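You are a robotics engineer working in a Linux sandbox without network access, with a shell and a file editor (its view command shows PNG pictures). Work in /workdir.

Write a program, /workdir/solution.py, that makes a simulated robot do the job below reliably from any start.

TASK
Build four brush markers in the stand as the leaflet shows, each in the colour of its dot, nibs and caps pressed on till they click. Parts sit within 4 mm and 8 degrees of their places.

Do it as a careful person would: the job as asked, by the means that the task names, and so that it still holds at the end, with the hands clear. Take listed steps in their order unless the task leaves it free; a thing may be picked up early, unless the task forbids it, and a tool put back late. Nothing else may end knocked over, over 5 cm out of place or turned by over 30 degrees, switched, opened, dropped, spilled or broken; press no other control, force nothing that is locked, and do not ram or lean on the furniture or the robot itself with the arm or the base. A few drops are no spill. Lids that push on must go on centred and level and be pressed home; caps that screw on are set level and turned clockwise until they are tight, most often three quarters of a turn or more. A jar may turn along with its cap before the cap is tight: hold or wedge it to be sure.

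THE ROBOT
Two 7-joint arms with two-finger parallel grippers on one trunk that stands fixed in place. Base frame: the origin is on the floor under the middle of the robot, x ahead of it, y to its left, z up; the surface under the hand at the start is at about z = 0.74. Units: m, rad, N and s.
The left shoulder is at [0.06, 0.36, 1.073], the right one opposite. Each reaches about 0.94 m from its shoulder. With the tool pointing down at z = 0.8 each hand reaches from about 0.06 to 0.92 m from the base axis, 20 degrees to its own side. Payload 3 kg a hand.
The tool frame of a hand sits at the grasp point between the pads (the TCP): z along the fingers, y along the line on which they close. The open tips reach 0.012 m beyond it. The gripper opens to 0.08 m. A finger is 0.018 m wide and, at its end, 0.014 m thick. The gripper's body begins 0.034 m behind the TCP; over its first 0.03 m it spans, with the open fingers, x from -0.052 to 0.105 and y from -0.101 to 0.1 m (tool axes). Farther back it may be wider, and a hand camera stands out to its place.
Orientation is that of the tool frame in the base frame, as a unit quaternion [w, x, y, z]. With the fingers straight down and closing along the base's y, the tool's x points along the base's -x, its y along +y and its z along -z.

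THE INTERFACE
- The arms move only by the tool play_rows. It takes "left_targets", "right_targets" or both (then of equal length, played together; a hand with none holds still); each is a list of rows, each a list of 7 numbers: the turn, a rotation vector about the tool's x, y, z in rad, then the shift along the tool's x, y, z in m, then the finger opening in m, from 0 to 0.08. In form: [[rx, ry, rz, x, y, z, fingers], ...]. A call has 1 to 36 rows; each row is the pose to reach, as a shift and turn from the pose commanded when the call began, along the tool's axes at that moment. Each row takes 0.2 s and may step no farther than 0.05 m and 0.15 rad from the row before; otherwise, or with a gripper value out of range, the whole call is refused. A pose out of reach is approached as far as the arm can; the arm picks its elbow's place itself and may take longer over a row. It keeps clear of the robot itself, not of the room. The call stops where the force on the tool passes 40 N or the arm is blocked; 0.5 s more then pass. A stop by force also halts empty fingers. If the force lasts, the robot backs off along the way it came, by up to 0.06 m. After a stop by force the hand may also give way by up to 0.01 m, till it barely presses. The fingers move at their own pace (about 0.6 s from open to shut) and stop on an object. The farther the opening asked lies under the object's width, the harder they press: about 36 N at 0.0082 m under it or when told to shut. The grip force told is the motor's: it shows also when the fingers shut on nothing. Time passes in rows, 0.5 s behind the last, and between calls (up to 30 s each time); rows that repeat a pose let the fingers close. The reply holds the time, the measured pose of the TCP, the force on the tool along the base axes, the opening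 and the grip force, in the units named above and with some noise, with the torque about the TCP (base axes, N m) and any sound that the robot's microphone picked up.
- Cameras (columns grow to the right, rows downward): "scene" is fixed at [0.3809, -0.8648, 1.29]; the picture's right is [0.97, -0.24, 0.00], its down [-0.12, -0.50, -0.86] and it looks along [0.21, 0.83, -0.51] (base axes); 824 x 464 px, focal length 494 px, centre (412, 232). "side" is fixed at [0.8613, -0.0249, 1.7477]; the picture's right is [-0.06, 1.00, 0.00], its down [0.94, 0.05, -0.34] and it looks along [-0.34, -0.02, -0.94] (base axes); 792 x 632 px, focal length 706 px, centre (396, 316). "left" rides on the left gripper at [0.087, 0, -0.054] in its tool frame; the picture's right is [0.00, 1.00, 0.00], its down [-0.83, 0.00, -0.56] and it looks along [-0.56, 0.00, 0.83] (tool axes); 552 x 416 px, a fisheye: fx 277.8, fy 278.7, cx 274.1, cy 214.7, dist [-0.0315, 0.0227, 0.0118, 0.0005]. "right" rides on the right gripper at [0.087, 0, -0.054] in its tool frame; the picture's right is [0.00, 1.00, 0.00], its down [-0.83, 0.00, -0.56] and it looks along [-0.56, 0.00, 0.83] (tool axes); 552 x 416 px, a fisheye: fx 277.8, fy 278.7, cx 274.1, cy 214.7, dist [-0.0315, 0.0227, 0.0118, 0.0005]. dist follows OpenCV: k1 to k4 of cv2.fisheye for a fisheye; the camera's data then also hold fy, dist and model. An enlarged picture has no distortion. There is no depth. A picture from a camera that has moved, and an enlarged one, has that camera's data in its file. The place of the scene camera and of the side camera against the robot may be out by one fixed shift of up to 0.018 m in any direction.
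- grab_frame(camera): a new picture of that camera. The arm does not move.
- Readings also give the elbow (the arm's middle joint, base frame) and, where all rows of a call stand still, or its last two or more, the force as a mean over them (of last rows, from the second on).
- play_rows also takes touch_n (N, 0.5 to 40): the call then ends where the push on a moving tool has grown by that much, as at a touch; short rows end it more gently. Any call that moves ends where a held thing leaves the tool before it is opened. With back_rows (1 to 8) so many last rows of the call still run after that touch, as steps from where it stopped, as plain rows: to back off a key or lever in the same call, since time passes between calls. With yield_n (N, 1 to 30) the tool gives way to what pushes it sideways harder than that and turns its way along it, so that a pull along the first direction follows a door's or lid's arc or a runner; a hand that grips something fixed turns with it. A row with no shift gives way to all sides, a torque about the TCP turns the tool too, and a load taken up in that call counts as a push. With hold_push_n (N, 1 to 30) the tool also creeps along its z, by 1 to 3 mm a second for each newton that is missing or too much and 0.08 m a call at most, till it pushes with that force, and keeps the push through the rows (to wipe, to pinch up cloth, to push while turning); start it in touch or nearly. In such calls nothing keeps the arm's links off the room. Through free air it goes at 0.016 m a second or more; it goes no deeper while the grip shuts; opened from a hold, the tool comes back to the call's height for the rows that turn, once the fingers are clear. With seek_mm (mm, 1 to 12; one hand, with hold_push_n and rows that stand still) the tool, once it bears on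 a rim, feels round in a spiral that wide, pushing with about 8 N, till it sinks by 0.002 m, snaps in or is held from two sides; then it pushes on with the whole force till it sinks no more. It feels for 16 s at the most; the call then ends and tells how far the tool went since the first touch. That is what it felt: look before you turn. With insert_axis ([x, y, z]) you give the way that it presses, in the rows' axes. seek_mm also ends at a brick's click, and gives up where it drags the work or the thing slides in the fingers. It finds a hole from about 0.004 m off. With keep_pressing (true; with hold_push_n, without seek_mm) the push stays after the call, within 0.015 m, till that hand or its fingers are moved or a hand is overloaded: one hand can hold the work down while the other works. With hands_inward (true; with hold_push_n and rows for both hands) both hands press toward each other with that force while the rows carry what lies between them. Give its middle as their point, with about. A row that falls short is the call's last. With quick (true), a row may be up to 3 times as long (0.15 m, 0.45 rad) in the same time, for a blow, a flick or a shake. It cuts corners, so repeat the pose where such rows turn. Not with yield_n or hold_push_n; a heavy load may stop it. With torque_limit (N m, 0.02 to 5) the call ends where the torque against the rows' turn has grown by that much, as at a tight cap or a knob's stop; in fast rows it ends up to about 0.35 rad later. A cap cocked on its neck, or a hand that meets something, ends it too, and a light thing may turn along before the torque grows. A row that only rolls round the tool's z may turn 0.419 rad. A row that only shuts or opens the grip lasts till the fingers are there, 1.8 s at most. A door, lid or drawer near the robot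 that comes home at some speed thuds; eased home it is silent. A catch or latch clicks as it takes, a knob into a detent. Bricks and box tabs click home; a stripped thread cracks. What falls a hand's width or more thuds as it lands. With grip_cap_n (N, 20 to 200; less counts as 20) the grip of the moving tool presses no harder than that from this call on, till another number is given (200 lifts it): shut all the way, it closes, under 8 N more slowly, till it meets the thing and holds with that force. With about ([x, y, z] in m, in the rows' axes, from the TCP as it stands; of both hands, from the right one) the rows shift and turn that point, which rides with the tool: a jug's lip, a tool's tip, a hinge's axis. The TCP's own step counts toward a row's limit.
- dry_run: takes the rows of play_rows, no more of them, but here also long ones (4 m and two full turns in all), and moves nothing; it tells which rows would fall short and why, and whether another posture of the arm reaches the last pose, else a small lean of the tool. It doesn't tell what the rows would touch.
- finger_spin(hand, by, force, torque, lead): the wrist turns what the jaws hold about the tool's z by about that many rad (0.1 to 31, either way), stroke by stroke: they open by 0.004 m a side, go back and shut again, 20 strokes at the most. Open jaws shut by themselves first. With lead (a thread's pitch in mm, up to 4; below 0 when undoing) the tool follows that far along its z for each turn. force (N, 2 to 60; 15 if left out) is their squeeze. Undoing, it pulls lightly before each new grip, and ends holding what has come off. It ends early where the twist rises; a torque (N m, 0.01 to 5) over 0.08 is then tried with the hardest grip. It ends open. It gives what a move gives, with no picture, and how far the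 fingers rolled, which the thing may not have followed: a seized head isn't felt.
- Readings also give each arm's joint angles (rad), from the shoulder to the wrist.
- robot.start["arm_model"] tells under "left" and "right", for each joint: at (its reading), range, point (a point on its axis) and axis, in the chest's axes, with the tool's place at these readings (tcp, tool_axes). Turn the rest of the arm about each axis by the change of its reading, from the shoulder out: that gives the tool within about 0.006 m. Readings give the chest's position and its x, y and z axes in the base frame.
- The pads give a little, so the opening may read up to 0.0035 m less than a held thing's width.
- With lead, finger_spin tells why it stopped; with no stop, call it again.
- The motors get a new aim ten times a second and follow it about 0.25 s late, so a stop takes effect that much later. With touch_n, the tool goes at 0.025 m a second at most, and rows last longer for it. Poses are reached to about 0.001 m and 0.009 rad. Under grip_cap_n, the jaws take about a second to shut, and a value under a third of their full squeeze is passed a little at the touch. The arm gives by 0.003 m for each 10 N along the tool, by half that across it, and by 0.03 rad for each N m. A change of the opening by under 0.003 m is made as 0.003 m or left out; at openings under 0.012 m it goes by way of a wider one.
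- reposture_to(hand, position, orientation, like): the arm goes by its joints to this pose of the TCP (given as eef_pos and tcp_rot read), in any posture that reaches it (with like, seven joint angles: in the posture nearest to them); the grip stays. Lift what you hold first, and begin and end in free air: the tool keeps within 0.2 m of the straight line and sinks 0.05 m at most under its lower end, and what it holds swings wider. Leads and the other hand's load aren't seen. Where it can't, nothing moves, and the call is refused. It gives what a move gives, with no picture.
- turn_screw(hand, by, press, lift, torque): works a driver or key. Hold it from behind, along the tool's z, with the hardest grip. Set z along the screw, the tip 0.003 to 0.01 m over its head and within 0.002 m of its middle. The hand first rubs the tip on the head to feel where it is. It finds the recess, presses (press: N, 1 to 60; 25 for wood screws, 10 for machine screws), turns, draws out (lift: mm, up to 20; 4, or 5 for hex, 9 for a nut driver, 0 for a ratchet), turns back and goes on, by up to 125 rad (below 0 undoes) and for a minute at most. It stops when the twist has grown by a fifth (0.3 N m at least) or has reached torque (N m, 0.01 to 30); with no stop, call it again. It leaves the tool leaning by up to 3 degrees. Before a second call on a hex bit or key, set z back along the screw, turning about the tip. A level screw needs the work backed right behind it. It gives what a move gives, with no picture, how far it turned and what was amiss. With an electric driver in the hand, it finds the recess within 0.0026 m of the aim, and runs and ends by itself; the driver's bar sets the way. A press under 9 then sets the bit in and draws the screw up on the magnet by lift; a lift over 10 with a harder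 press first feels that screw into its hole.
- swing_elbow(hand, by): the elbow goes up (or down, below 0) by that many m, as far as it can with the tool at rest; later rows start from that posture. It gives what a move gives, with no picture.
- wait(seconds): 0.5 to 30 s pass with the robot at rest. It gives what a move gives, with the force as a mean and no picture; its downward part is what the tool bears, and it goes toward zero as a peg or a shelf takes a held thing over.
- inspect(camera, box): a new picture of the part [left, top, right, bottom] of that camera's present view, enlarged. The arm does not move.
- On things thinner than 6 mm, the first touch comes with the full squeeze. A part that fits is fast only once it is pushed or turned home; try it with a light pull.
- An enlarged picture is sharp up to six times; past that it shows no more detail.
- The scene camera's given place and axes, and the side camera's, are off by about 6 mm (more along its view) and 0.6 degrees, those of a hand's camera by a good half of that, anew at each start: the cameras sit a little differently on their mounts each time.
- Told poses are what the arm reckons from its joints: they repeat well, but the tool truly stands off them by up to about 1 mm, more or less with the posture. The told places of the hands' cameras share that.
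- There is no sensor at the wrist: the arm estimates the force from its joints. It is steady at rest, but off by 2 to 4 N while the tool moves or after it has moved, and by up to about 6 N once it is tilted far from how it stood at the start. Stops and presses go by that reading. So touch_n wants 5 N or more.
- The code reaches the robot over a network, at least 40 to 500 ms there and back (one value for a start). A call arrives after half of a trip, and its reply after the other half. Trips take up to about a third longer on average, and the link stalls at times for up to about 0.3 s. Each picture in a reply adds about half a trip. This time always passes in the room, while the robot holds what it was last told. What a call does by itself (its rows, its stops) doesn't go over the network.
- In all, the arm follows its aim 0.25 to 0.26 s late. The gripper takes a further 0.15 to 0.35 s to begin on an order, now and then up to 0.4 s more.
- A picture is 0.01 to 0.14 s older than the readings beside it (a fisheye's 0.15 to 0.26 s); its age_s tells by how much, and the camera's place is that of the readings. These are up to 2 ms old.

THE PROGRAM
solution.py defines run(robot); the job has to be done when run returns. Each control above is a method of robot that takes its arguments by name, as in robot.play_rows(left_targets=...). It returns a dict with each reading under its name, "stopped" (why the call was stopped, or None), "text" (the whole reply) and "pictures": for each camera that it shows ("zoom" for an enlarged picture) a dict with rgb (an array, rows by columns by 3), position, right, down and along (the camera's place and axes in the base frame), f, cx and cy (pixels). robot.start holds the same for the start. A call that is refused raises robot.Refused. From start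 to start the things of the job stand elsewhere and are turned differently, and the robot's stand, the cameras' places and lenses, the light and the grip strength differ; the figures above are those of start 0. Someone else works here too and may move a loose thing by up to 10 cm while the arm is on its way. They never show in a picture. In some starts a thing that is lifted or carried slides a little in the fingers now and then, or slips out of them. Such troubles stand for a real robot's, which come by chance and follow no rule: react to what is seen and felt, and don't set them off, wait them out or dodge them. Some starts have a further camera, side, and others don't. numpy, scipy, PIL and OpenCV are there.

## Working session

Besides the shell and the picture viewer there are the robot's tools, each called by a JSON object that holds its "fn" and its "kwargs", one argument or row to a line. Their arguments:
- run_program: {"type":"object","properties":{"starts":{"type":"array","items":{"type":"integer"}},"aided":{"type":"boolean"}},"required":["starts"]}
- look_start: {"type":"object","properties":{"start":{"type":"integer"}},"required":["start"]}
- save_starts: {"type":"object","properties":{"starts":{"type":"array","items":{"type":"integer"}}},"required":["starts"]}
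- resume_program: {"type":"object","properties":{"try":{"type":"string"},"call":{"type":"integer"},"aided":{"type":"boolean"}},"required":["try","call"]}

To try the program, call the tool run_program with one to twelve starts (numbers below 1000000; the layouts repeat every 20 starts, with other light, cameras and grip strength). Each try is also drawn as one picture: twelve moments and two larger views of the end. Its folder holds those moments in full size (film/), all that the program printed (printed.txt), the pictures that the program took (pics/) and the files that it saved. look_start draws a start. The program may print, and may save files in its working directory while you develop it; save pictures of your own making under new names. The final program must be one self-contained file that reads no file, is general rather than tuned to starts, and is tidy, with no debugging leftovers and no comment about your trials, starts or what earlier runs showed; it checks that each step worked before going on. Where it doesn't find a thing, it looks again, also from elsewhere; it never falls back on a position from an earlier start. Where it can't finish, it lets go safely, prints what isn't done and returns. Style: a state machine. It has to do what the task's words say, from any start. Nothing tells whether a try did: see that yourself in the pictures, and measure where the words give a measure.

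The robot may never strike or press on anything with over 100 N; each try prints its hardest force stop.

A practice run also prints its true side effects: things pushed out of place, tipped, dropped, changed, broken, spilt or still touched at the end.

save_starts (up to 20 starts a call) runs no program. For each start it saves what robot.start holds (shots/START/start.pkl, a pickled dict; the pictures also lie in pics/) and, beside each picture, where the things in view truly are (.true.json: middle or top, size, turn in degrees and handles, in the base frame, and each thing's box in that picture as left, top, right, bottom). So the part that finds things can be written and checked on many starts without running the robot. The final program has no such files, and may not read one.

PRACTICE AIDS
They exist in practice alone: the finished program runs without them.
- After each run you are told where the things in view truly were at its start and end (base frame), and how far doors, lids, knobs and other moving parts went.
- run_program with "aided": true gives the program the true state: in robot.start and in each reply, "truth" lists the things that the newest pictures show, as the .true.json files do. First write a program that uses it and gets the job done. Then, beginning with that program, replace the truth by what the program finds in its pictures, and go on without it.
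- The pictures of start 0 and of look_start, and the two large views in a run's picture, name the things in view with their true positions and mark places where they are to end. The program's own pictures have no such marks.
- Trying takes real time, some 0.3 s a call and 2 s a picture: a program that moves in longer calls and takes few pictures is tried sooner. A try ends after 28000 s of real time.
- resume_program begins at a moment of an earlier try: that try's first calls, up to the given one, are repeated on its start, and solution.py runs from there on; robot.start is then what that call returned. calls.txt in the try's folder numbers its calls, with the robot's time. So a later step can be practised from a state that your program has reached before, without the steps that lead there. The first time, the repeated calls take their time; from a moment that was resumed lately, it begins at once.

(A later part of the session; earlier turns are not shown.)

```bash
cd /workdir && ls && ls dev out | head -80 && pgrep -af python; cat out/d1a.txt | head -30
```

```text
dev
out
pics
runs
shots
solution.py
src
start0
dev:
a1.py
base.py
build.sh
d1.py
d2.py
d3.py
d4.py
d5.py
drop.py
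e1.py
e2.py
e3.py
e4.py
ed.py
h1.py
h2.py
h3.py
l.sh
lib.py
m.py
meas.py
meas2.py
meas3.py
mont.py
o1.py
o2.py
p1.py
p2.py
p3.py
p4.py
p5.py
r1.py
r2.py
replay.py
s.py
t1.py
t10.py
t11.py
t12.py
t13.py
t14.py
t2.py
t3.py
t4.py
t5.py
t6.py
t7.py
t8.py
t9.py
v1.py
wrap.py
x1.py
x2.py
x3.py

out:
a.jpg
b.jpg
cal.pkl
cal0.npy
d1a.txt
gt.pkl
m_left_0.jpg
m_left_12.jpg
m_left_16.jpg
m_left_4.jpg
m_left_8.jpg
m_right_0.jpg
m_right_12.jpg
m_right_16.jpg
m_right_4.jpg
m_right_8.jpg
m_scene_0.jpg
m_scene_12.jpg
m_scene_16.jpg
m_scene_4.jpg
m_scene_8.jpg
m_side_0.jpg
m_side_12.jpg
014_start0 n36 1.40 #243 miss te.nib
014_start1 n35 1.23 
014_start10 n26 1.12 
014_start2 n29 0.93 
014_start7 n32 0.92 
014_start9 n33 1.52 #268 miss te.nib
015_start24 n29 1.18 
015_start26 n28 1.23 
015_start34 n44 1.54 #132 ye.car 4; #153 miss te.car; #180 ye.car 4; #569 pi.cap 5
015_start36 n33 1.33 
015_start37 n27 1.70 #438 te.cap 12
015_start38 n36 1.11 
016_start23 n34 1.04 
016_start25 n32 1.02 
016_start28 n38 1.13 
016_start32 n28 0.82 
016_start44 n29 0.76 
016_start54 n28 1.60 
```

```bash
cd /workdir && cat src/10_geometry.py src/20_kit.py src/30_vision.py
```

```text
"""Builds four brush markers in their stand: barrels, cartridges, nibs, caps.

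The hand cameras are calibrated on the stand. Parts are found by colour and
measured by their outlines. A lying part is taken with the hand leaning toward
its lower end, so that a quarter turn of the hand stands it upright and leaves
the camera looking at the joint from the side. A part that can't be taken that
way is first laid down on a free patch of the board.
"""
from collections import Counter, namedtuple
from contextlib import suppress
from functools import cached_property, lru_cache, partial
from itertools import accumulate, permutations, product

import cv2
import numpy as np
from scipy.spatial.transform import Rotation

# ---------------------------------------------------------------- geometry

X, Y, Z = np.eye(3)
MM = 0.001


def norm(v):
    return np.linalg.norm(v, axis=-1)


def unit(v):
    return v / np.maximum(norm(v), 1e-12)[..., None]


def ramp(value, zero, one):
    return np.clip((value - zero) / (one - zero), 0, 1)


def turn(axis, degrees):
    return Rotation.from_rotvec(axis * np.radians(degrees)).as_matrix()


def degrees_between(a, b):
    return np.degrees(np.arctan2(norm(np.cross(a, b)), a @ b))


def turn_onto(a, b):
    """The shortest turn that brings direction a onto direction b."""
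    return turn(unit(np.cross(a, b)), degrees_between(a, b))


def across(axis):
    """Two directions at right angles to the axis and to each other."""
    first = unit(np.cross(axis, Z if abs(axis[2]) < 0.9 else X))
    return first, np.cross(axis, first)


def spokes(axis, count):
    angles = np.linspace(0, 2 * np.pi, count, endpoint=False)
    return np.stack([np.cos(angles), np.sin(angles)], 1) @ across(axis)


def square_to(axis, v):
    """The direction nearest to v that is at right angles to the axis."""
    return unit(v - axis * (v @ axis))


def direction(azimuth, rise=0.0):
    return turn(Z, azimuth) @ turn(Y, -rise) @ X


def steps(low, high, pitch):
    return np.linspace(low, high, int(np.ceil(abs(high - low) / pitch - 1e-9)) + 1)


def grid(xs, ys, zs=(0,)):
    return np.stack(np.meshgrid(xs, ys, zs, indexing="ij"), -1)


def either_way(*sizes):
    return [0] + [sign * size for size in sizes for sign in (1, -1)]


class Frame:
    """A position p with axes R. Calling it maps points out of the frame."""

    def __init__(self, p=(0, 0, 0), R=None):
        self.p = np.array(p, float)
        self.R = np.eye(3) if R is None else R

    @classmethod
    def from_vector(cls, v):
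        return cls(v[:3], Rotation.from_rotvec(v[3:6]).as_matrix())

    def __call__(self, points):
        return np.asarray(points) @ self.R.T + self.p

    def __mul__(self, other):
        return Frame(self(other.p), self.R @ other.R)

    def local(self, points):
        return (np.asarray(points) - self.p) @ self.R

    def inverse(self):
        return Frame(-self.p @ self.R, self.R.T)

    def shifted(self, by):
        return Frame(self.p + by, self.R)

    def rotvec(self):
        return Rotation.from_matrix(self.R).as_rotvec()


class Box:
    """A block given by its x, y and z ranges in a frame, in mm."""

    def __init__(self, frame, *ranges):
        low, high = np.sort(np.array(ranges, float) * MM).T
        self.frame = frame * Frame((low + high) / 2)
        self.half = (high - low) / 2

    def distance(self, points):
        excess = abs(self.frame.local(points)) - self.half
        return norm(np.maximum(excess, 0)) + np.minimum(excess.max(-1), 0)

    def surface(self, pitch):
        points = grid(*(steps(-half, half, pitch) for half in self.half))
        return self.frame(points[(abs(points) >= self.half).any(-1)])

    def hides(self, eye, points):
        """Whether the block lies between the eye and each of the points."""
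        start = self.frame.local(eye)
        way = self.frame.local(points) - start + 1e-12
        a, b = (-self.half - start) / way, (self.half - start) / way
        enter, leave = np.minimum(a, b).max(-1), np.maximum(a, b).min(-1)
        return (enter < leave) & (enter < 1) & (leave > 0)


# ----------------------------------------------------------------- the kit

class Shape:
    """A turned part, given in mm. Stations run along its axis, from the end that goes down.

    outline: (station, radius) pairs     bands: the stations of its white rings
    seat: its lower end over the stand   stroke: how far it slides in or on
    grips: the stations to hold it by    drop: how far it may sink home by itself
    """

    def __init__(self, name, outline, bands, seat, stroke, grips, drop):
        self.name = name
        self.stations, self.radii = np.array(outline, float).T * MM
        self.bands = np.array(bands, float).reshape(-1, 2) * MM
        self.grips = np.array(grips) * MM
        self.seat, self.stroke, self.drop = seat * MM, stroke * MM, drop * MM
        self.clicks = not drop
        self.length = self.stations[-1]
        self.radius = self.radii.max()
        along = steps(0, self.length, MM)
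        self.balance = np.average(along, weights=self.radius_at(along) ** 2)
        self.reversible = np.allclose(self.radii, self.radii[::-1])

    def radius_at(self, station):
        return np.interp(station, self.stations, self.radii)


BARREL = Shape("barrel", [(0, 8.2), (1.6, 9.8), (78, 9.8), (78.01, 6.87), (85, 6.87), (86, 6.2)],
               bands=[(66, 70), (72, 73)], seat=-36, stroke=36, grips=(50, 47, 60, 70), drop=26)
CARTRIDGE = Shape("cartridge", [(0, 3.9), (1, 4.9), (87, 4.9), (88, 3.9)],
                  bands=[(4, 8), (80, 84)], seat=-24, stroke=74, grips=(78, 68, 58), drop=40)
NIB = Shape("nib", [(0, 8.6), (24, 8.6), (27.1, 7.7), (36, 3.55), (36.01, 3.05), (40, 2.8),
                    (44, 1.7), (47, 0.3)], bands=[], seat=42, stroke=22, grips=(20, 23), drop=0)
CAP = Shape("cap", [(0, 10.5), (50, 10.5), (51, 9.5)],
            bands=[(1, 5)], seat=42, stroke=47, grips=(29, 36, 22), drop=0)
SHAPES = (BARREL, CARTRIDGE, NIB, CAP)

Part = namedtuple("Part", "shape colour")

# Hue and how far it may stray (degrees); the saturation that a part shows at least, and by how
# much that falls for each degree of hue, which tells yellow from wood; brightness against white.
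Paint = namedtuple("Paint", "hue stray least fall brightness")
COLOURS = {"pink": Paint(345, 26, 0.3, 0, 1.2), "yellow": Paint(53, 16, 0.48, 0.01, 1.2),
           "teal": Paint(168, 32, 0.33, 0, 0.77), "purple": Paint(282, 37, 0.33, 0, 0.82)}

# The stand's frame: origin on its top amid the holes, y along them, dots on the -x side.
HOLES = np.outer([-1.5, -0.5, 0.5, 1.5], Y) * 58 * MM
HOLE_RADIUS = 11.4 * MM
DOT_RADIUS = 8 * MM
TOP_DOTS = HOLES - 30 * MM * X
FRONT_DOTS = HOLES - 43 * MM * X - 22.4 * MM * Z
SLOTS = np.array([(52, 185 + 44 * i, -40) for i in range(5)]) * MM
BOARD_TOP = -44 * MM
TABLE_TOP = -56 * MM
TOPS = (0, -18 * MM, BOARD_TOP, TABLE_TOP)      # of the stand, the holder, the board and the table

# The board and what is built onto it, as blocks in the stand's frame (mm).
STAND = ((-43, 27), (-125, 125), (-44, 0))
MARKERS = ((-20, 20), (-107, 107), (0, 105))
TABLE = ((-2000, 2000), (-2000, 2000), (-300, -56))
BOARD = ((-248, 121), (-400, 400), (-100, -44))
HOLDER = ((37, 67), (165, 381), (-44, -18))
RAILS = [((x - 4, x + 4), (166, 384), (-44, -36)) for x in (-123, -68)]
CHOCKS = [((x - 4, x + 4), (y + side * 10.5, y + side * 14), (-36, -28))
          for x in (-123, -68) for y in range(189, 355, 55) for side in (-1, 1)]
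STRIPS = [((x - 15, x + 15), (-372, -172), (-44, -40)) for x in (-68, 32)]
PEGS = [((x - r, x + r), (y - r, y + r), (-40, -31))
        for x, r in ((-68, 6), (32, 7)) for y in range(-355, -189, 55)]
NEXT_WORKPLACE = ((45, 500), (-1500, -525), (-56, 10))
FIXTURES = [TABLE, BOARD, STAND, HOLDER, *RAILS, *CHOCKS, *STRIPS, *PEGS, NEXT_WORKPLACE]
LEAFLET_WIDTH, LEAFLET_HEIGHT, LEAFLET_LEAN = 415, 305, 30


class Body:
    """A shape somewhere in space: its lower end and the direction to its top."""

    def __init__(self, shape, foot, axis):
        self.shape = shape
        self.foot = np.array(foot, float)
        self.axis = unit(np.array(axis, float))

    @classmethod
    def around(cls, shape, middle, axis):
        return cls(shape, middle - unit(axis) * shape.length / 2, axis)

    @property
    def middle(self):
        return self.at(self.shape.length / 2)

    @property
    def upright(self):
        return abs(self.axis[2]) > 0.9

    def at(self, station):
        return self.foot + np.multiply.outer(station, self.axis)

    def moved(self, frame):
        return Body(self.shape, frame(self.foot), frame.R @ self.axis)

    def shifted(self, by):
        return Body(self.shape, self.foot + by, self.axis)

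    def turned(self, hinge, degrees):
        return Body.around(self.shape, self.middle, turn(hinge, degrees) @ self.axis)

    def flipped(self):
        """The body end for end, with its colour where it was: a cap's band moves to the far side."""
        shift = CAP.bands[0, 1] * (self.shape is CAP)
        return Body.around(self.shape, self.middle + shift * self.axis, -self.axis)

    def facing(self, way):
        """The same body; where its ends are alike, with the one that points that way as its top."""
        return self.flipped() if self.shape.reversible and self.axis @ way < 0 else self

    def motion_to(self, other):
        """The motion with the least turn that brings this body into the other's place."""
        R = turn_onto(self.axis, other.axis)
        return Frame(other.foot - R @ self.foot, R)

    def apart(self, other):
        """How far the ends of the two bodies are from each other at most."""
        ends = np.array([0, self.shape.length])
        return norm(self.at(ends) - other.at(ends)).max()

    def rings(self, stations, count=16):
        radii = self.shape.radius_at(stations)
        return self.at(stations)[:, None] + np.multiply.outer(radii, spokes(self.axis, count))

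    def surface(self):
        return self.rings(steps(0, self.shape.length, 6 * MM), 12).reshape(-1, 3)

    def distance(self, points):
        offset = points - self.foot
        station = offset @ self.axis
        side = np.sqrt(abs((offset ** 2).sum(-1) - station ** 2)) - self.shape.radius_at(station)
        end = np.maximum(-station, station - self.shape.length)
        return (np.hypot(np.maximum(side, 0), np.maximum(end, 0))
                + np.minimum(np.maximum(side, end), 0))

    def hides(self, eye, points):
        """Whether the body lies between the eye and each of the points."""
        back = unit(eye - points)
        nearest = ((self.middle - points) * back).sum(-1)
        reach = np.maximum(nearest[:, None] + steps(-0.04, 0.04, 2 * MM), 0)
        return self.distance(points[:, None] + back[:, None] * reach[..., None]).min(1) < -0.2 * MM

    def contour(self, eye, finest=0, others=()):
        """Where its colour is seen to end: points, tangents, outward directions, glare.

        Glare is where a face is seen so flat that it may look white. Left out are the borders
        of stripes narrower than finest, and outlines that overlap this or the other bodies.
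        """
        shape, axis, pitch = self.shape, self.axis, 2 * MM
        height = (eye - self.foot) @ axis
        toward = eye - self.at(height)
        span = max(norm(toward), 1e-6)
        toward = toward / span
        side = np.cross(axis, toward)
        stations = np.r_[0, shape.stations, shape.length]
        radii = np.r_[0, shape.radii, 0]
        faces = unit(np.stack([np.diff(stations), -np.diff(radii)], 1))

        def circle(radius):
            angles = steps(-np.pi, np.pi, 0.75 * pitch / radius)[:-1]
            return np.outer(np.cos(angles), toward) + np.outer(np.sin(angles), side)

        def facing(points, normals):
            return (unit(eye - points) * normals).sum(1, keepdims=True)

        def distinct(station):
            widths = abs(np.r_[0, shape.bands.ravel()] - station) * span / norm(eye - self.at(station))
            return (widths < finest).sum() < 2

        def piece(points, tangents, outward, glare=0.0):
            return np.stack(np.broadcast_arrays(points, tangents, outward, glare), 1)

        def flanks(i, outward, upward):
            cosine = (radii[i] - (height - stations[i]) * upward / max(outward, 1e-6)) / span
            if stations[i + 1] - stations[i] > 2.5 * MM and abs(cosine) < 1:
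                along = steps(stations[i] + MM, stations[i + 1] - MM, pitch)
                for low, high in shape.bands:
                    along = along[(along < low - MM) | (along > high + MM)]
                for sign in (-1, 1):
                    radial = cosine * toward + sign * np.sqrt(1 - cosine ** 2) * side
                    yield piece(self.at(along) + np.outer(shape.radius_at(along), radial),
                                outward * axis - upward * radial, outward * radial + upward * axis)

        def rims(i, outward, upward):
            convex = i and faces[i - 1, 0] * upward > faces[i - 1, 1] * outward
            if convex and radii[i] > MM:
                radials = circle(radii[i])
                points = self.at(stations[i]) + radii[i] * radials
                below, above = (face[0] * radials + face[1] * axis for face in faces[i - 1:i + 1])
                low, high = facing(points, below), facing(points, above)
                end = low * (i == 1)
                plain = (low * high < 0) & (distinct(stations[i]) | (end >= 0.25))
                outward = unit(below * abs(high) + above * abs(low))
                glare = (0 < end) & (end < 0.25)
                yield piece(points, np.cross(axis, radials), outward, glare)[plain[:, 0]]

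        def border(station, sign):
            radials = circle(shape.radius)
            points = self.at(station) + shape.radius * radials
            front = (facing(points, radials)[:, 0] > 0.35) & distinct(station)
            return piece(points, np.cross(axis, radials), sign * axis)[front]

        outline = np.vstack([line for i, face in enumerate(faces)
                             for lines in (flanks, rims) for line in lines(i, *face)])
        beyond = eye + 3 * (outline[:, 0] + 0.5 * MM * outline[:, 2] - eye)
        free = ~np.any([body.hides(eye, beyond) for body in (self, *others)], 0)
        borders = [border(*edge) for band in shape.bands for edge in zip(band, (1, -1))]
        points, tangents, outward, glare = np.vstack([outline[free], *borders]).swapaxes(0, 1)
        return points, tangents, outward, glare[:, :1]


# ------------------------------------------------------------------ vision

SURE = 0.6      # how well a contour has to be met for a thing to count as found
LIKELY = 0.45   # the same for a thing that is just where it is expected
PATCH_HEIGHT = 9 * MM
COMPASS = [direction(azimuth) for azimuth in range(0, 360, 10)]


def camera_frame(picture):
    axes = np.stack([picture[name] for name in ("right", "down", "along")], 1)
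    return Frame(picture["position"], Rotation.from_matrix(axes).as_matrix())
< truncated lines 362-438 >
...lines[:, 2:-2])
        peak = (slope[:, 1:-1] >= slope[:, :-2]) & (slope[:, 1:-1] >= slope[:, 2:])
        merit = merit[:, 1:-1] * peak
        rows, best = np.arange(len(pixels)), merit.argmax(1)
        before, at, after = (slope[rows, best + k] for k in range(3))
        shift = np.clip((before - after) / np.minimum(before - 2 * at + after, -1e-6), -1, 1) / 4
        found = (merit[rows, best] > 0.13) & (at > 5)
        return pixels + normals * (offsets[best + 1] + shift)[:, None], found

    def plan(self, image, frame, xs, ys):
        """The image as seen on the x-y plane of a frame: rows along x, columns along y."""
        return sample(image, self.project(frame(grid(xs, ys)[:, :, 0])))


def fill_hull(image, pixels, value):
    corners = np.clip(pixels, -9999, 9999).reshape(-1, 2).round().astype(np.int32)
    cv2.fillConvexPoly(image, cv2.convexHull(corners), value)


def correlate(image, pattern):
    return cv2.matchTemplate(image, pattern, cv2.TM_CCORR)


def match_on_plane(view, image, plane, spans, pattern, pitch, yaws):
    """Where a pattern fits best on a level plane: (correlation, frame at its middle)."""
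    xs, ys = (np.arange(-span, span, pitch) for span in spans)
    middle = (np.array(pattern.shape) - 1) / 2 * pitch
    mean = np.full(pattern.shape, 1 / pattern.size, np.float32)
    pattern = (pattern - pattern.mean()) / pattern.std() * mean
    best = (-1, plane)
    for yaw in yaws:
        frame = plane * Frame(R=turn(Z, yaw))
        plan = view.plan(image, frame, xs, ys)
        variance = correlate(plan ** 2, mean) - correlate(plan, mean) ** 2
        fit = correlate(plan, pattern) / np.sqrt(variance + 0.003)
        row, column = np.unravel_index(fit.argmax(), fit.shape)
        if fit[row, column] > best[0]:
            best = (fit[row, column], frame * Frame([xs[row] + middle[0], ys[column] + middle[1], 0]))
    return best


def spot_stand(view, plane, spans, yaws):
    """A first guess at the stand, a pale block with four dark holes: (correlation, frame)."""
    pitch = 3 * MM
    points = grid(np.arange(-18, 19), np.arange(-46, 47)) * pitch
    pattern = Box(Frame(), *STAND).distance(points[:, :, 0]) <= 0
    for centres, radius in ((HOLES, HOLE_RADIUS), (TOP_DOTS, DOT_RADIUS)):
        pattern &= norm(points - centres).min(-1) > radius
    pattern = cv2.GaussianBlur(pattern.astype(np.float32), (0, 0), 1)
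    paleness = view.smooth.min(2) / 255
    for blind in view.blinds:
        if isinstance(blind, Body):
            fill_hull(paleness, view.project(blind.surface()), float(np.quantile(paleness, 0.75)))
    return match_on_plane(view, paleness, plane, spans, pattern, pitch, yaws)


def spot_leaflet(view, stand):
    """The leaflet's lower edge, where white paper meets the wood: (correlation, frame)."""
    pitch = 3 * MM
    x, y, _ = np.moveaxis(grid(np.arange(-7, 8), np.arange(-82, 83))[:, :, 0] * pitch, -1, 0)
    pattern = ((x > 0) & (abs(y) < LEAFLET_WIDTH * MM / 2)).astype(np.float32)
    paleness = view.smooth.min(2) / (view.smooth.max(2) + 10)
    return match_on_plane(view, paleness, stand * Frame([0.26, 0, TABLE_TOP]), (0.13, 0.45),
                          pattern, pitch, range(-25, 26))


def read_dots(views, stands):
    """The colours of the dots, hole by hole."""
    shades = np.mean([sample(view.smooth, view.project(stand(TOP_DOTS)))
                      for view, stand in zip(views, stands)], 0)
    return max(permutations(COLOURS), key=lambda order: sum(
        np.cos(np.radians(hue - COLOURS[colour].hue)) for hue, colour in zip(hues(shades), order)))


def stand_lines(eye):
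    """The stand's sharp lines that face the eye, in its frame: points and tangents."""
    circles = [(TOP_DOTS, DOT_RADIUS, Z), (HOLES, HOLE_RADIUS, Z), (FRONT_DOTS, DOT_RADIUS, -X)]
    pieces = [(centre + radius * spokes(normal, 24), np.cross(normal, spokes(normal, 24)))
              for centres, radius, normal in circles
              for centre in centres if unit(eye - centre) @ normal > 0.3]
    xs, ys, _ = np.array(STAND) * MM
    for x in xs:
        pieces.append(np.broadcast_arrays(x * X + np.outer(steps(*ys * 0.9, 8 * MM), Y), Y))
    for y in ys:
        pieces.append(np.broadcast_arrays(y * Y + np.outer(steps(*xs * 0.6, 4 * MM), X), X))
    return [np.vstack(column) for column in zip(*pieces)]


def solve(misses, doubts, v, outlier, noise):
    """A Gauss-Newton step on robustly weighted misses and plainly weighted doubts."""
    def both(v):
        return np.r_[misses(v) / noise, doubts(v)]

    value = both(v)
    slopes = np.stack([(both(v + 1e-6 * e) - value) / 1e-6 for e in np.eye(len(v))], 1)
    count = len(value) - len(doubts(v))
    change = np.zeros(len(v))
    weights = np.ones(len(value))
    for _ in range(8):
        weights[:count] = 1 / (1 + ((value + slopes @ change)[:count] * noise / outlier) ** 2)
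        change = -np.linalg.solve(slopes.T * weights @ slopes, slopes.T * weights @ value)
    return v + change


def match_stand(view, stand, slack, solids=()):
    """Finds edges near the stand's lines.

    Gives their misses (m) as a function of stand and camera, and how many were looked for.
    """
    points, tangents = stand_lines(stand.local(view.camera.p))
    seen = view.shows(stand(points), solids)
    pixels, normals = view.normals(stand(points), tangents @ stand.R.T)
    scale = view.scale(stand.p)
    edges, found = view.edges(pixels, normals, max(slack * scale, 1.5))

    def misses(stand, camera=None):
        return ((view.project(stand(points), camera) - edges) * normals).sum(1)[seen & found] / scale

    return misses, seen.sum()


def fit_stand(view, guess, solids=()):
    """The stand near a guess as this view shows it, and the share of its lines that was met."""
    def stand(v):
        return guess * Frame.from_vector(np.r_[v[:3], 0, 0, v[3]])

    v = np.zeros(4)
    for slack in np.array([4, 4, 3, 2, 1.5, 1]) * MM:
        misses, count = match_stand(view, stand(v), slack, solids)
        v = solve(lambda v: misses(stand(v)), lambda v: v / 0.05, v, slack / 3, MM)
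    return stand(v), (abs(misses(stand(v))) < 0.7 * MM).sum() / max(count, 80)


def calibrate(views, stands, felt=None):
    """The true stand and camera mount, from one camera's views and the stand as each shows it.

    Where the height of the stand's top has been felt, it is kept to that.
    """
    matches = [match_stand(view, stand, MM)[0] for view, stand in zip(views, stands)]

    def unpack(v):
        return stands[0] * Frame.from_vector(np.r_[v[:3], 0, 0, v[3]]), Frame.from_vector(v[4:])

    def misses(v):
        stand, mount = unpack(v)
        return np.concatenate([match(stand, view.told * mount)
                               for view, match in zip(views, matches)])

    def doubts(v):
        off = stands[0].p[2] + v[2] - felt if felt else 0
        return np.r_[v[:4] / 0.1, v[4:] / 0.005, off / (0.02 * MM)]

    v = np.zeros(10)
    for outlier in np.array([20, 5, 1, 0.5]) * MM:
        v = solve(misses, doubts, v, outlier, MM)
    return unpack(v)


def spot_bodies(view, likeness, plane, shapes):
    """For each patch of colour on a level plane, the bodies that cover it best."""
    pitch, half = 1.5 * MM, 34
    xs, ys = np.arange(-0.28, 0.34, pitch), np.arange(-0.66, 0.46, pitch)
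    plan = cv2.morphologyEx(np.uint8(view.plan(likeness, plane, xs, ys) > 0.45), cv2.MORPH_CLOSE,
                            cv2.getStructuringElement(cv2.MORPH_ELLIPSE, (11, 11)))
    count, labels, stats, centres = cv2.connectedComponentsWithStats(plan)
    areas = stats[:, cv2.CC_STAT_AREA] * (pitch / MM) ** 2
    eye = plane.local(view.camera.p)

    def cover(patch, body):
        rays = body.rings(body.shape.stations).reshape(-1, 3) - eye
        shadow = eye - rays * eye[2] / np.minimum(rays[:, 2:], -0.01) - body.middle
        pattern = np.zeros((2 * half + 1,) * 2, np.float32)
        fill_hull(pattern, shadow[:, 1::-1] / pitch + half, 1)
        _, score, _, (column, row) = cv2.minMaxLoc(correlate(patch, pattern))
        return score, body.shifted(np.array([row - half, column - half, 0]) * pitch).moved(plane)

    def standing(label, shape):
        """The shape upright, with its top where the patch is farthest from the eye."""
        rays = np.argwhere(labels == label) * pitch + [xs[0], ys[0]] - eye[:2]
        ray = np.r_[rays[norm(rays).argmax()], -eye[2]]
        rim = eye + ray * (1 - (shape.length - PATCH_HEIGHT) / eye[2])
        return Body(shape, rim - shape.radii[-1] * square_to(Z, ray) - shape.length * Z, Z).moved(plane)

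    for label in sorted(range(1, count), key=lambda label: -areas[label]):
        if not 250 < areas[label] < 7000:
            continue
        spot = np.r_[[xs[0], ys[0]] + centres[label, ::-1] * pitch, 0]
        patch = cv2.getRectSubPix(np.float32(labels == label), (4 * half + 1,) * 2,
                                  tuple(centres[label]))
        patch = cv2.GaussianBlur(patch, (0, 0), 1) - 0.3
        guesses = []
        for shape in shapes:
            lying = [cover(patch, Body.around(shape, spot, axis)) for axis in COMPASS]
            best = np.argmax([score for score, _ in lying])
            middle = spot + Z * (shape.length / 2 - PATCH_HEIGHT)
            guesses += [lying[best], lying[best - len(COMPASS) // 2]]
            guesses += [cover(patch, Body.around(shape, middle, axis)) for axis in (Z, -Z)]
        least = 0.75 * max(score for score, _ in guesses)
        yield ([body for score, body in guesses if score > least]
               + [standing(label, shape) for shape in (BARREL, CARTRIDGE) if shape in shapes])


def near(guess, reach, angle):
    """Doubts that keep a body near a guess."""
    return lambda body: np.r_[(body.middle - guess.middle) / reach, (body.axis - guess.axis) / angle]


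def band_missing(view, cap, colour, solids):
    """From 0 to 1, how plainly the band that marks a cap's open end isn't white in the view."""
    toward = square_to(cap.axis, view.camera.p - cap.foot)
    arc = CAP.radius * np.array([turn(cap.axis, angle) @ toward for angle in range(-50, 51, 10)])
    band, beside = cap.at(3 * MM) + arc, cap.at(8 * MM) + arc
    seen = view.shows(band, solids) & view.shows(beside, solids)
    white = sample(view.smooth, view.project(band)).min(1) + 1
    paint = sample(view.smooth, view.project(beside)).max(1) + 1
    misses = abs(np.log(paint / white / COLOURS[colour].brightness))[seen]
    return ramp(np.median(misses), 0.2, 0.55) if seen.any() else 0


def fit_body(view, body, colour, solids, pallor=0.0, doubts=None):
    """Fits a body's contour to a view. Gives how well it was met, from 0 to 1, and the body.

    Its flanks may mirror something white, and so seem to lie farther in by about the pallor.
    """
    doubts = doubts or (near(body, 3 * MM, 0.03) if body.upright else near(body, 7 * MM, 0.15))
    sight = np.linspace(body.middle, view.camera.p, 20)
    solids = [solid for solid in solids if solid.distance(sight).min() < 0.05]
    touching = [solid for solid in solids
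                if isinstance(solid, Body) and solid.distance(body.surface()).min() < 8 * MM]

    def varied(v):
        return Body.around(body.shape, body.middle + v[:3], body.axis + v[3:5] @ sideways)

    def colour_ends(spots):
        def like(offset, image=view.likeness(colour)):
            return sample(image, spots + offset * normals[:, None])

        inside = np.max([like(-1.5), like(-3), 0.7 * like(-max(5, 1.8 * MM / pixel))], 0)
        as_bright = ramp(like(3, view.hsv[2]) / (like(-3, view.hsv[2]) + 1), 0.3, 0.6)
        return np.maximum(np.maximum(inside, glare) - 0.85 * like(3) * as_bright, 0)

    def misses(v):
        new = varied(v)
        inset = v[5] * pallor * outward * (abs(outward @ body.axis) < 0.5)[:, None]
        moved = body.motion_to(new)(points - inset)
        return ((view.project(moved) - edges) * normals).sum(1)[seen & found] * pixel

    for slack in np.array([4, 4, 3, 2, 1.5, 1, 0.6, 0.6, 0.6, 0.6]) * MM:
        pixel, sideways = 1 / view.scale(body.middle), across(body.axis)
        finest = max(3 * pixel, 1.5 * MM)
        points, tangents, outward, glare = body.contour(view.camera.p, finest, touching)
        seen = view.shows(points, solids)
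        if not seen.any():
            return 0, body
        pixels, normals = view.normals(points, tangents, outward)
        edges, found = view.edges(pixels, normals, max(slack / pixel, 1.5), colour_ends)
        v = solve(misses, lambda v: np.r_[doubts(varied(v)), v[5]], np.zeros(6),
                  max(slack / 4, pixel / 2), max(slack, 2.5 * pixel))
        met = 1 / (1 + (misses(v) / (0.3 * MM + 0.6 * pixel)) ** 2)
        body = varied(v)
        if (seen & found).sum() < 0.3 * seen.sum():
            break
    support = met.sum() / max(seen.sum(), 0.3 * len(seen))
    if body.shape is CAP:
        support *= 1 - 0.3 * band_missing(view, body, colour, solids)
    return support, body


def unsteadiness(body, solids):
    """From 0 to 1, how plainly a tipped body lacks a prop on one side of its centre of mass."""
    if body.upright or abs(body.axis[2]) < 0.1:
        return 0
    shape = body.shape
    halves = [body.rings(steps(*span, 3 * MM)).reshape(-1, 3)
              for span in ((0, shape.balance), (shape.balance, shape.length))]
    gaps = [min(solid.distance(half).min() for solid in solids) for half in halves]
    return ramp(np.ptp(gaps), MM, 6 * MM)


def best_fit(view, guesses, colour, solids):
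    """The best fit from these guesses. A body looks much alike tipped toward the eye and away."""
    def add(guesses):
        for support, body in [fit_body(view, guess, colour, solids) for guess in guesses]:
            fits.append((support - 0.12 * unsteadiness(body, solids), body))
        fits.sort(key=lambda fit: 0.04 * abs(fit[1].axis[2]) * (not fit[1].upright) - fit[0])

    fits = []
    add(guesses)
    if fits and fits[0][0] > 0.3 and not fits[0][1].upright:
        add(body.turned(unit(np.cross(body.axis, view.camera.p - body.middle)), angle)
            for _, body in fits[:2] for angle in (30, -30))
        body = fits[0][1]
        add([body.flipped(), *(body.shifted(shift * MM * body.axis) for shift in either_way(3))])
    return fits[0] if fits else (0, None)


def has_hue(view, body, colour, solids):
    """Judges a body's hue where it is best lit: its shaded sides take on that of the table."""
    stations = steps(MM, body.shape.length - MM, MM)
    points = body.at(stations[body.shape.radius_at(stations) > 3 * MM])
    shades = sample(view.smooth, view.project(points))
    weights = np.ptp(shades, axis=1) ** 4 * view.shows(points, solids) + 1
    paint = COLOURS[colour]
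    return abs((hues(np.average(shades, 0, weights))[0] - paint.hue + 180) % 360 - 180) < paint.stray


def coloured(view, likeness, body):
    """The share of a body's picture that has the colour."""
    return sample(likeness, view.project(body.surface())).mean()
```

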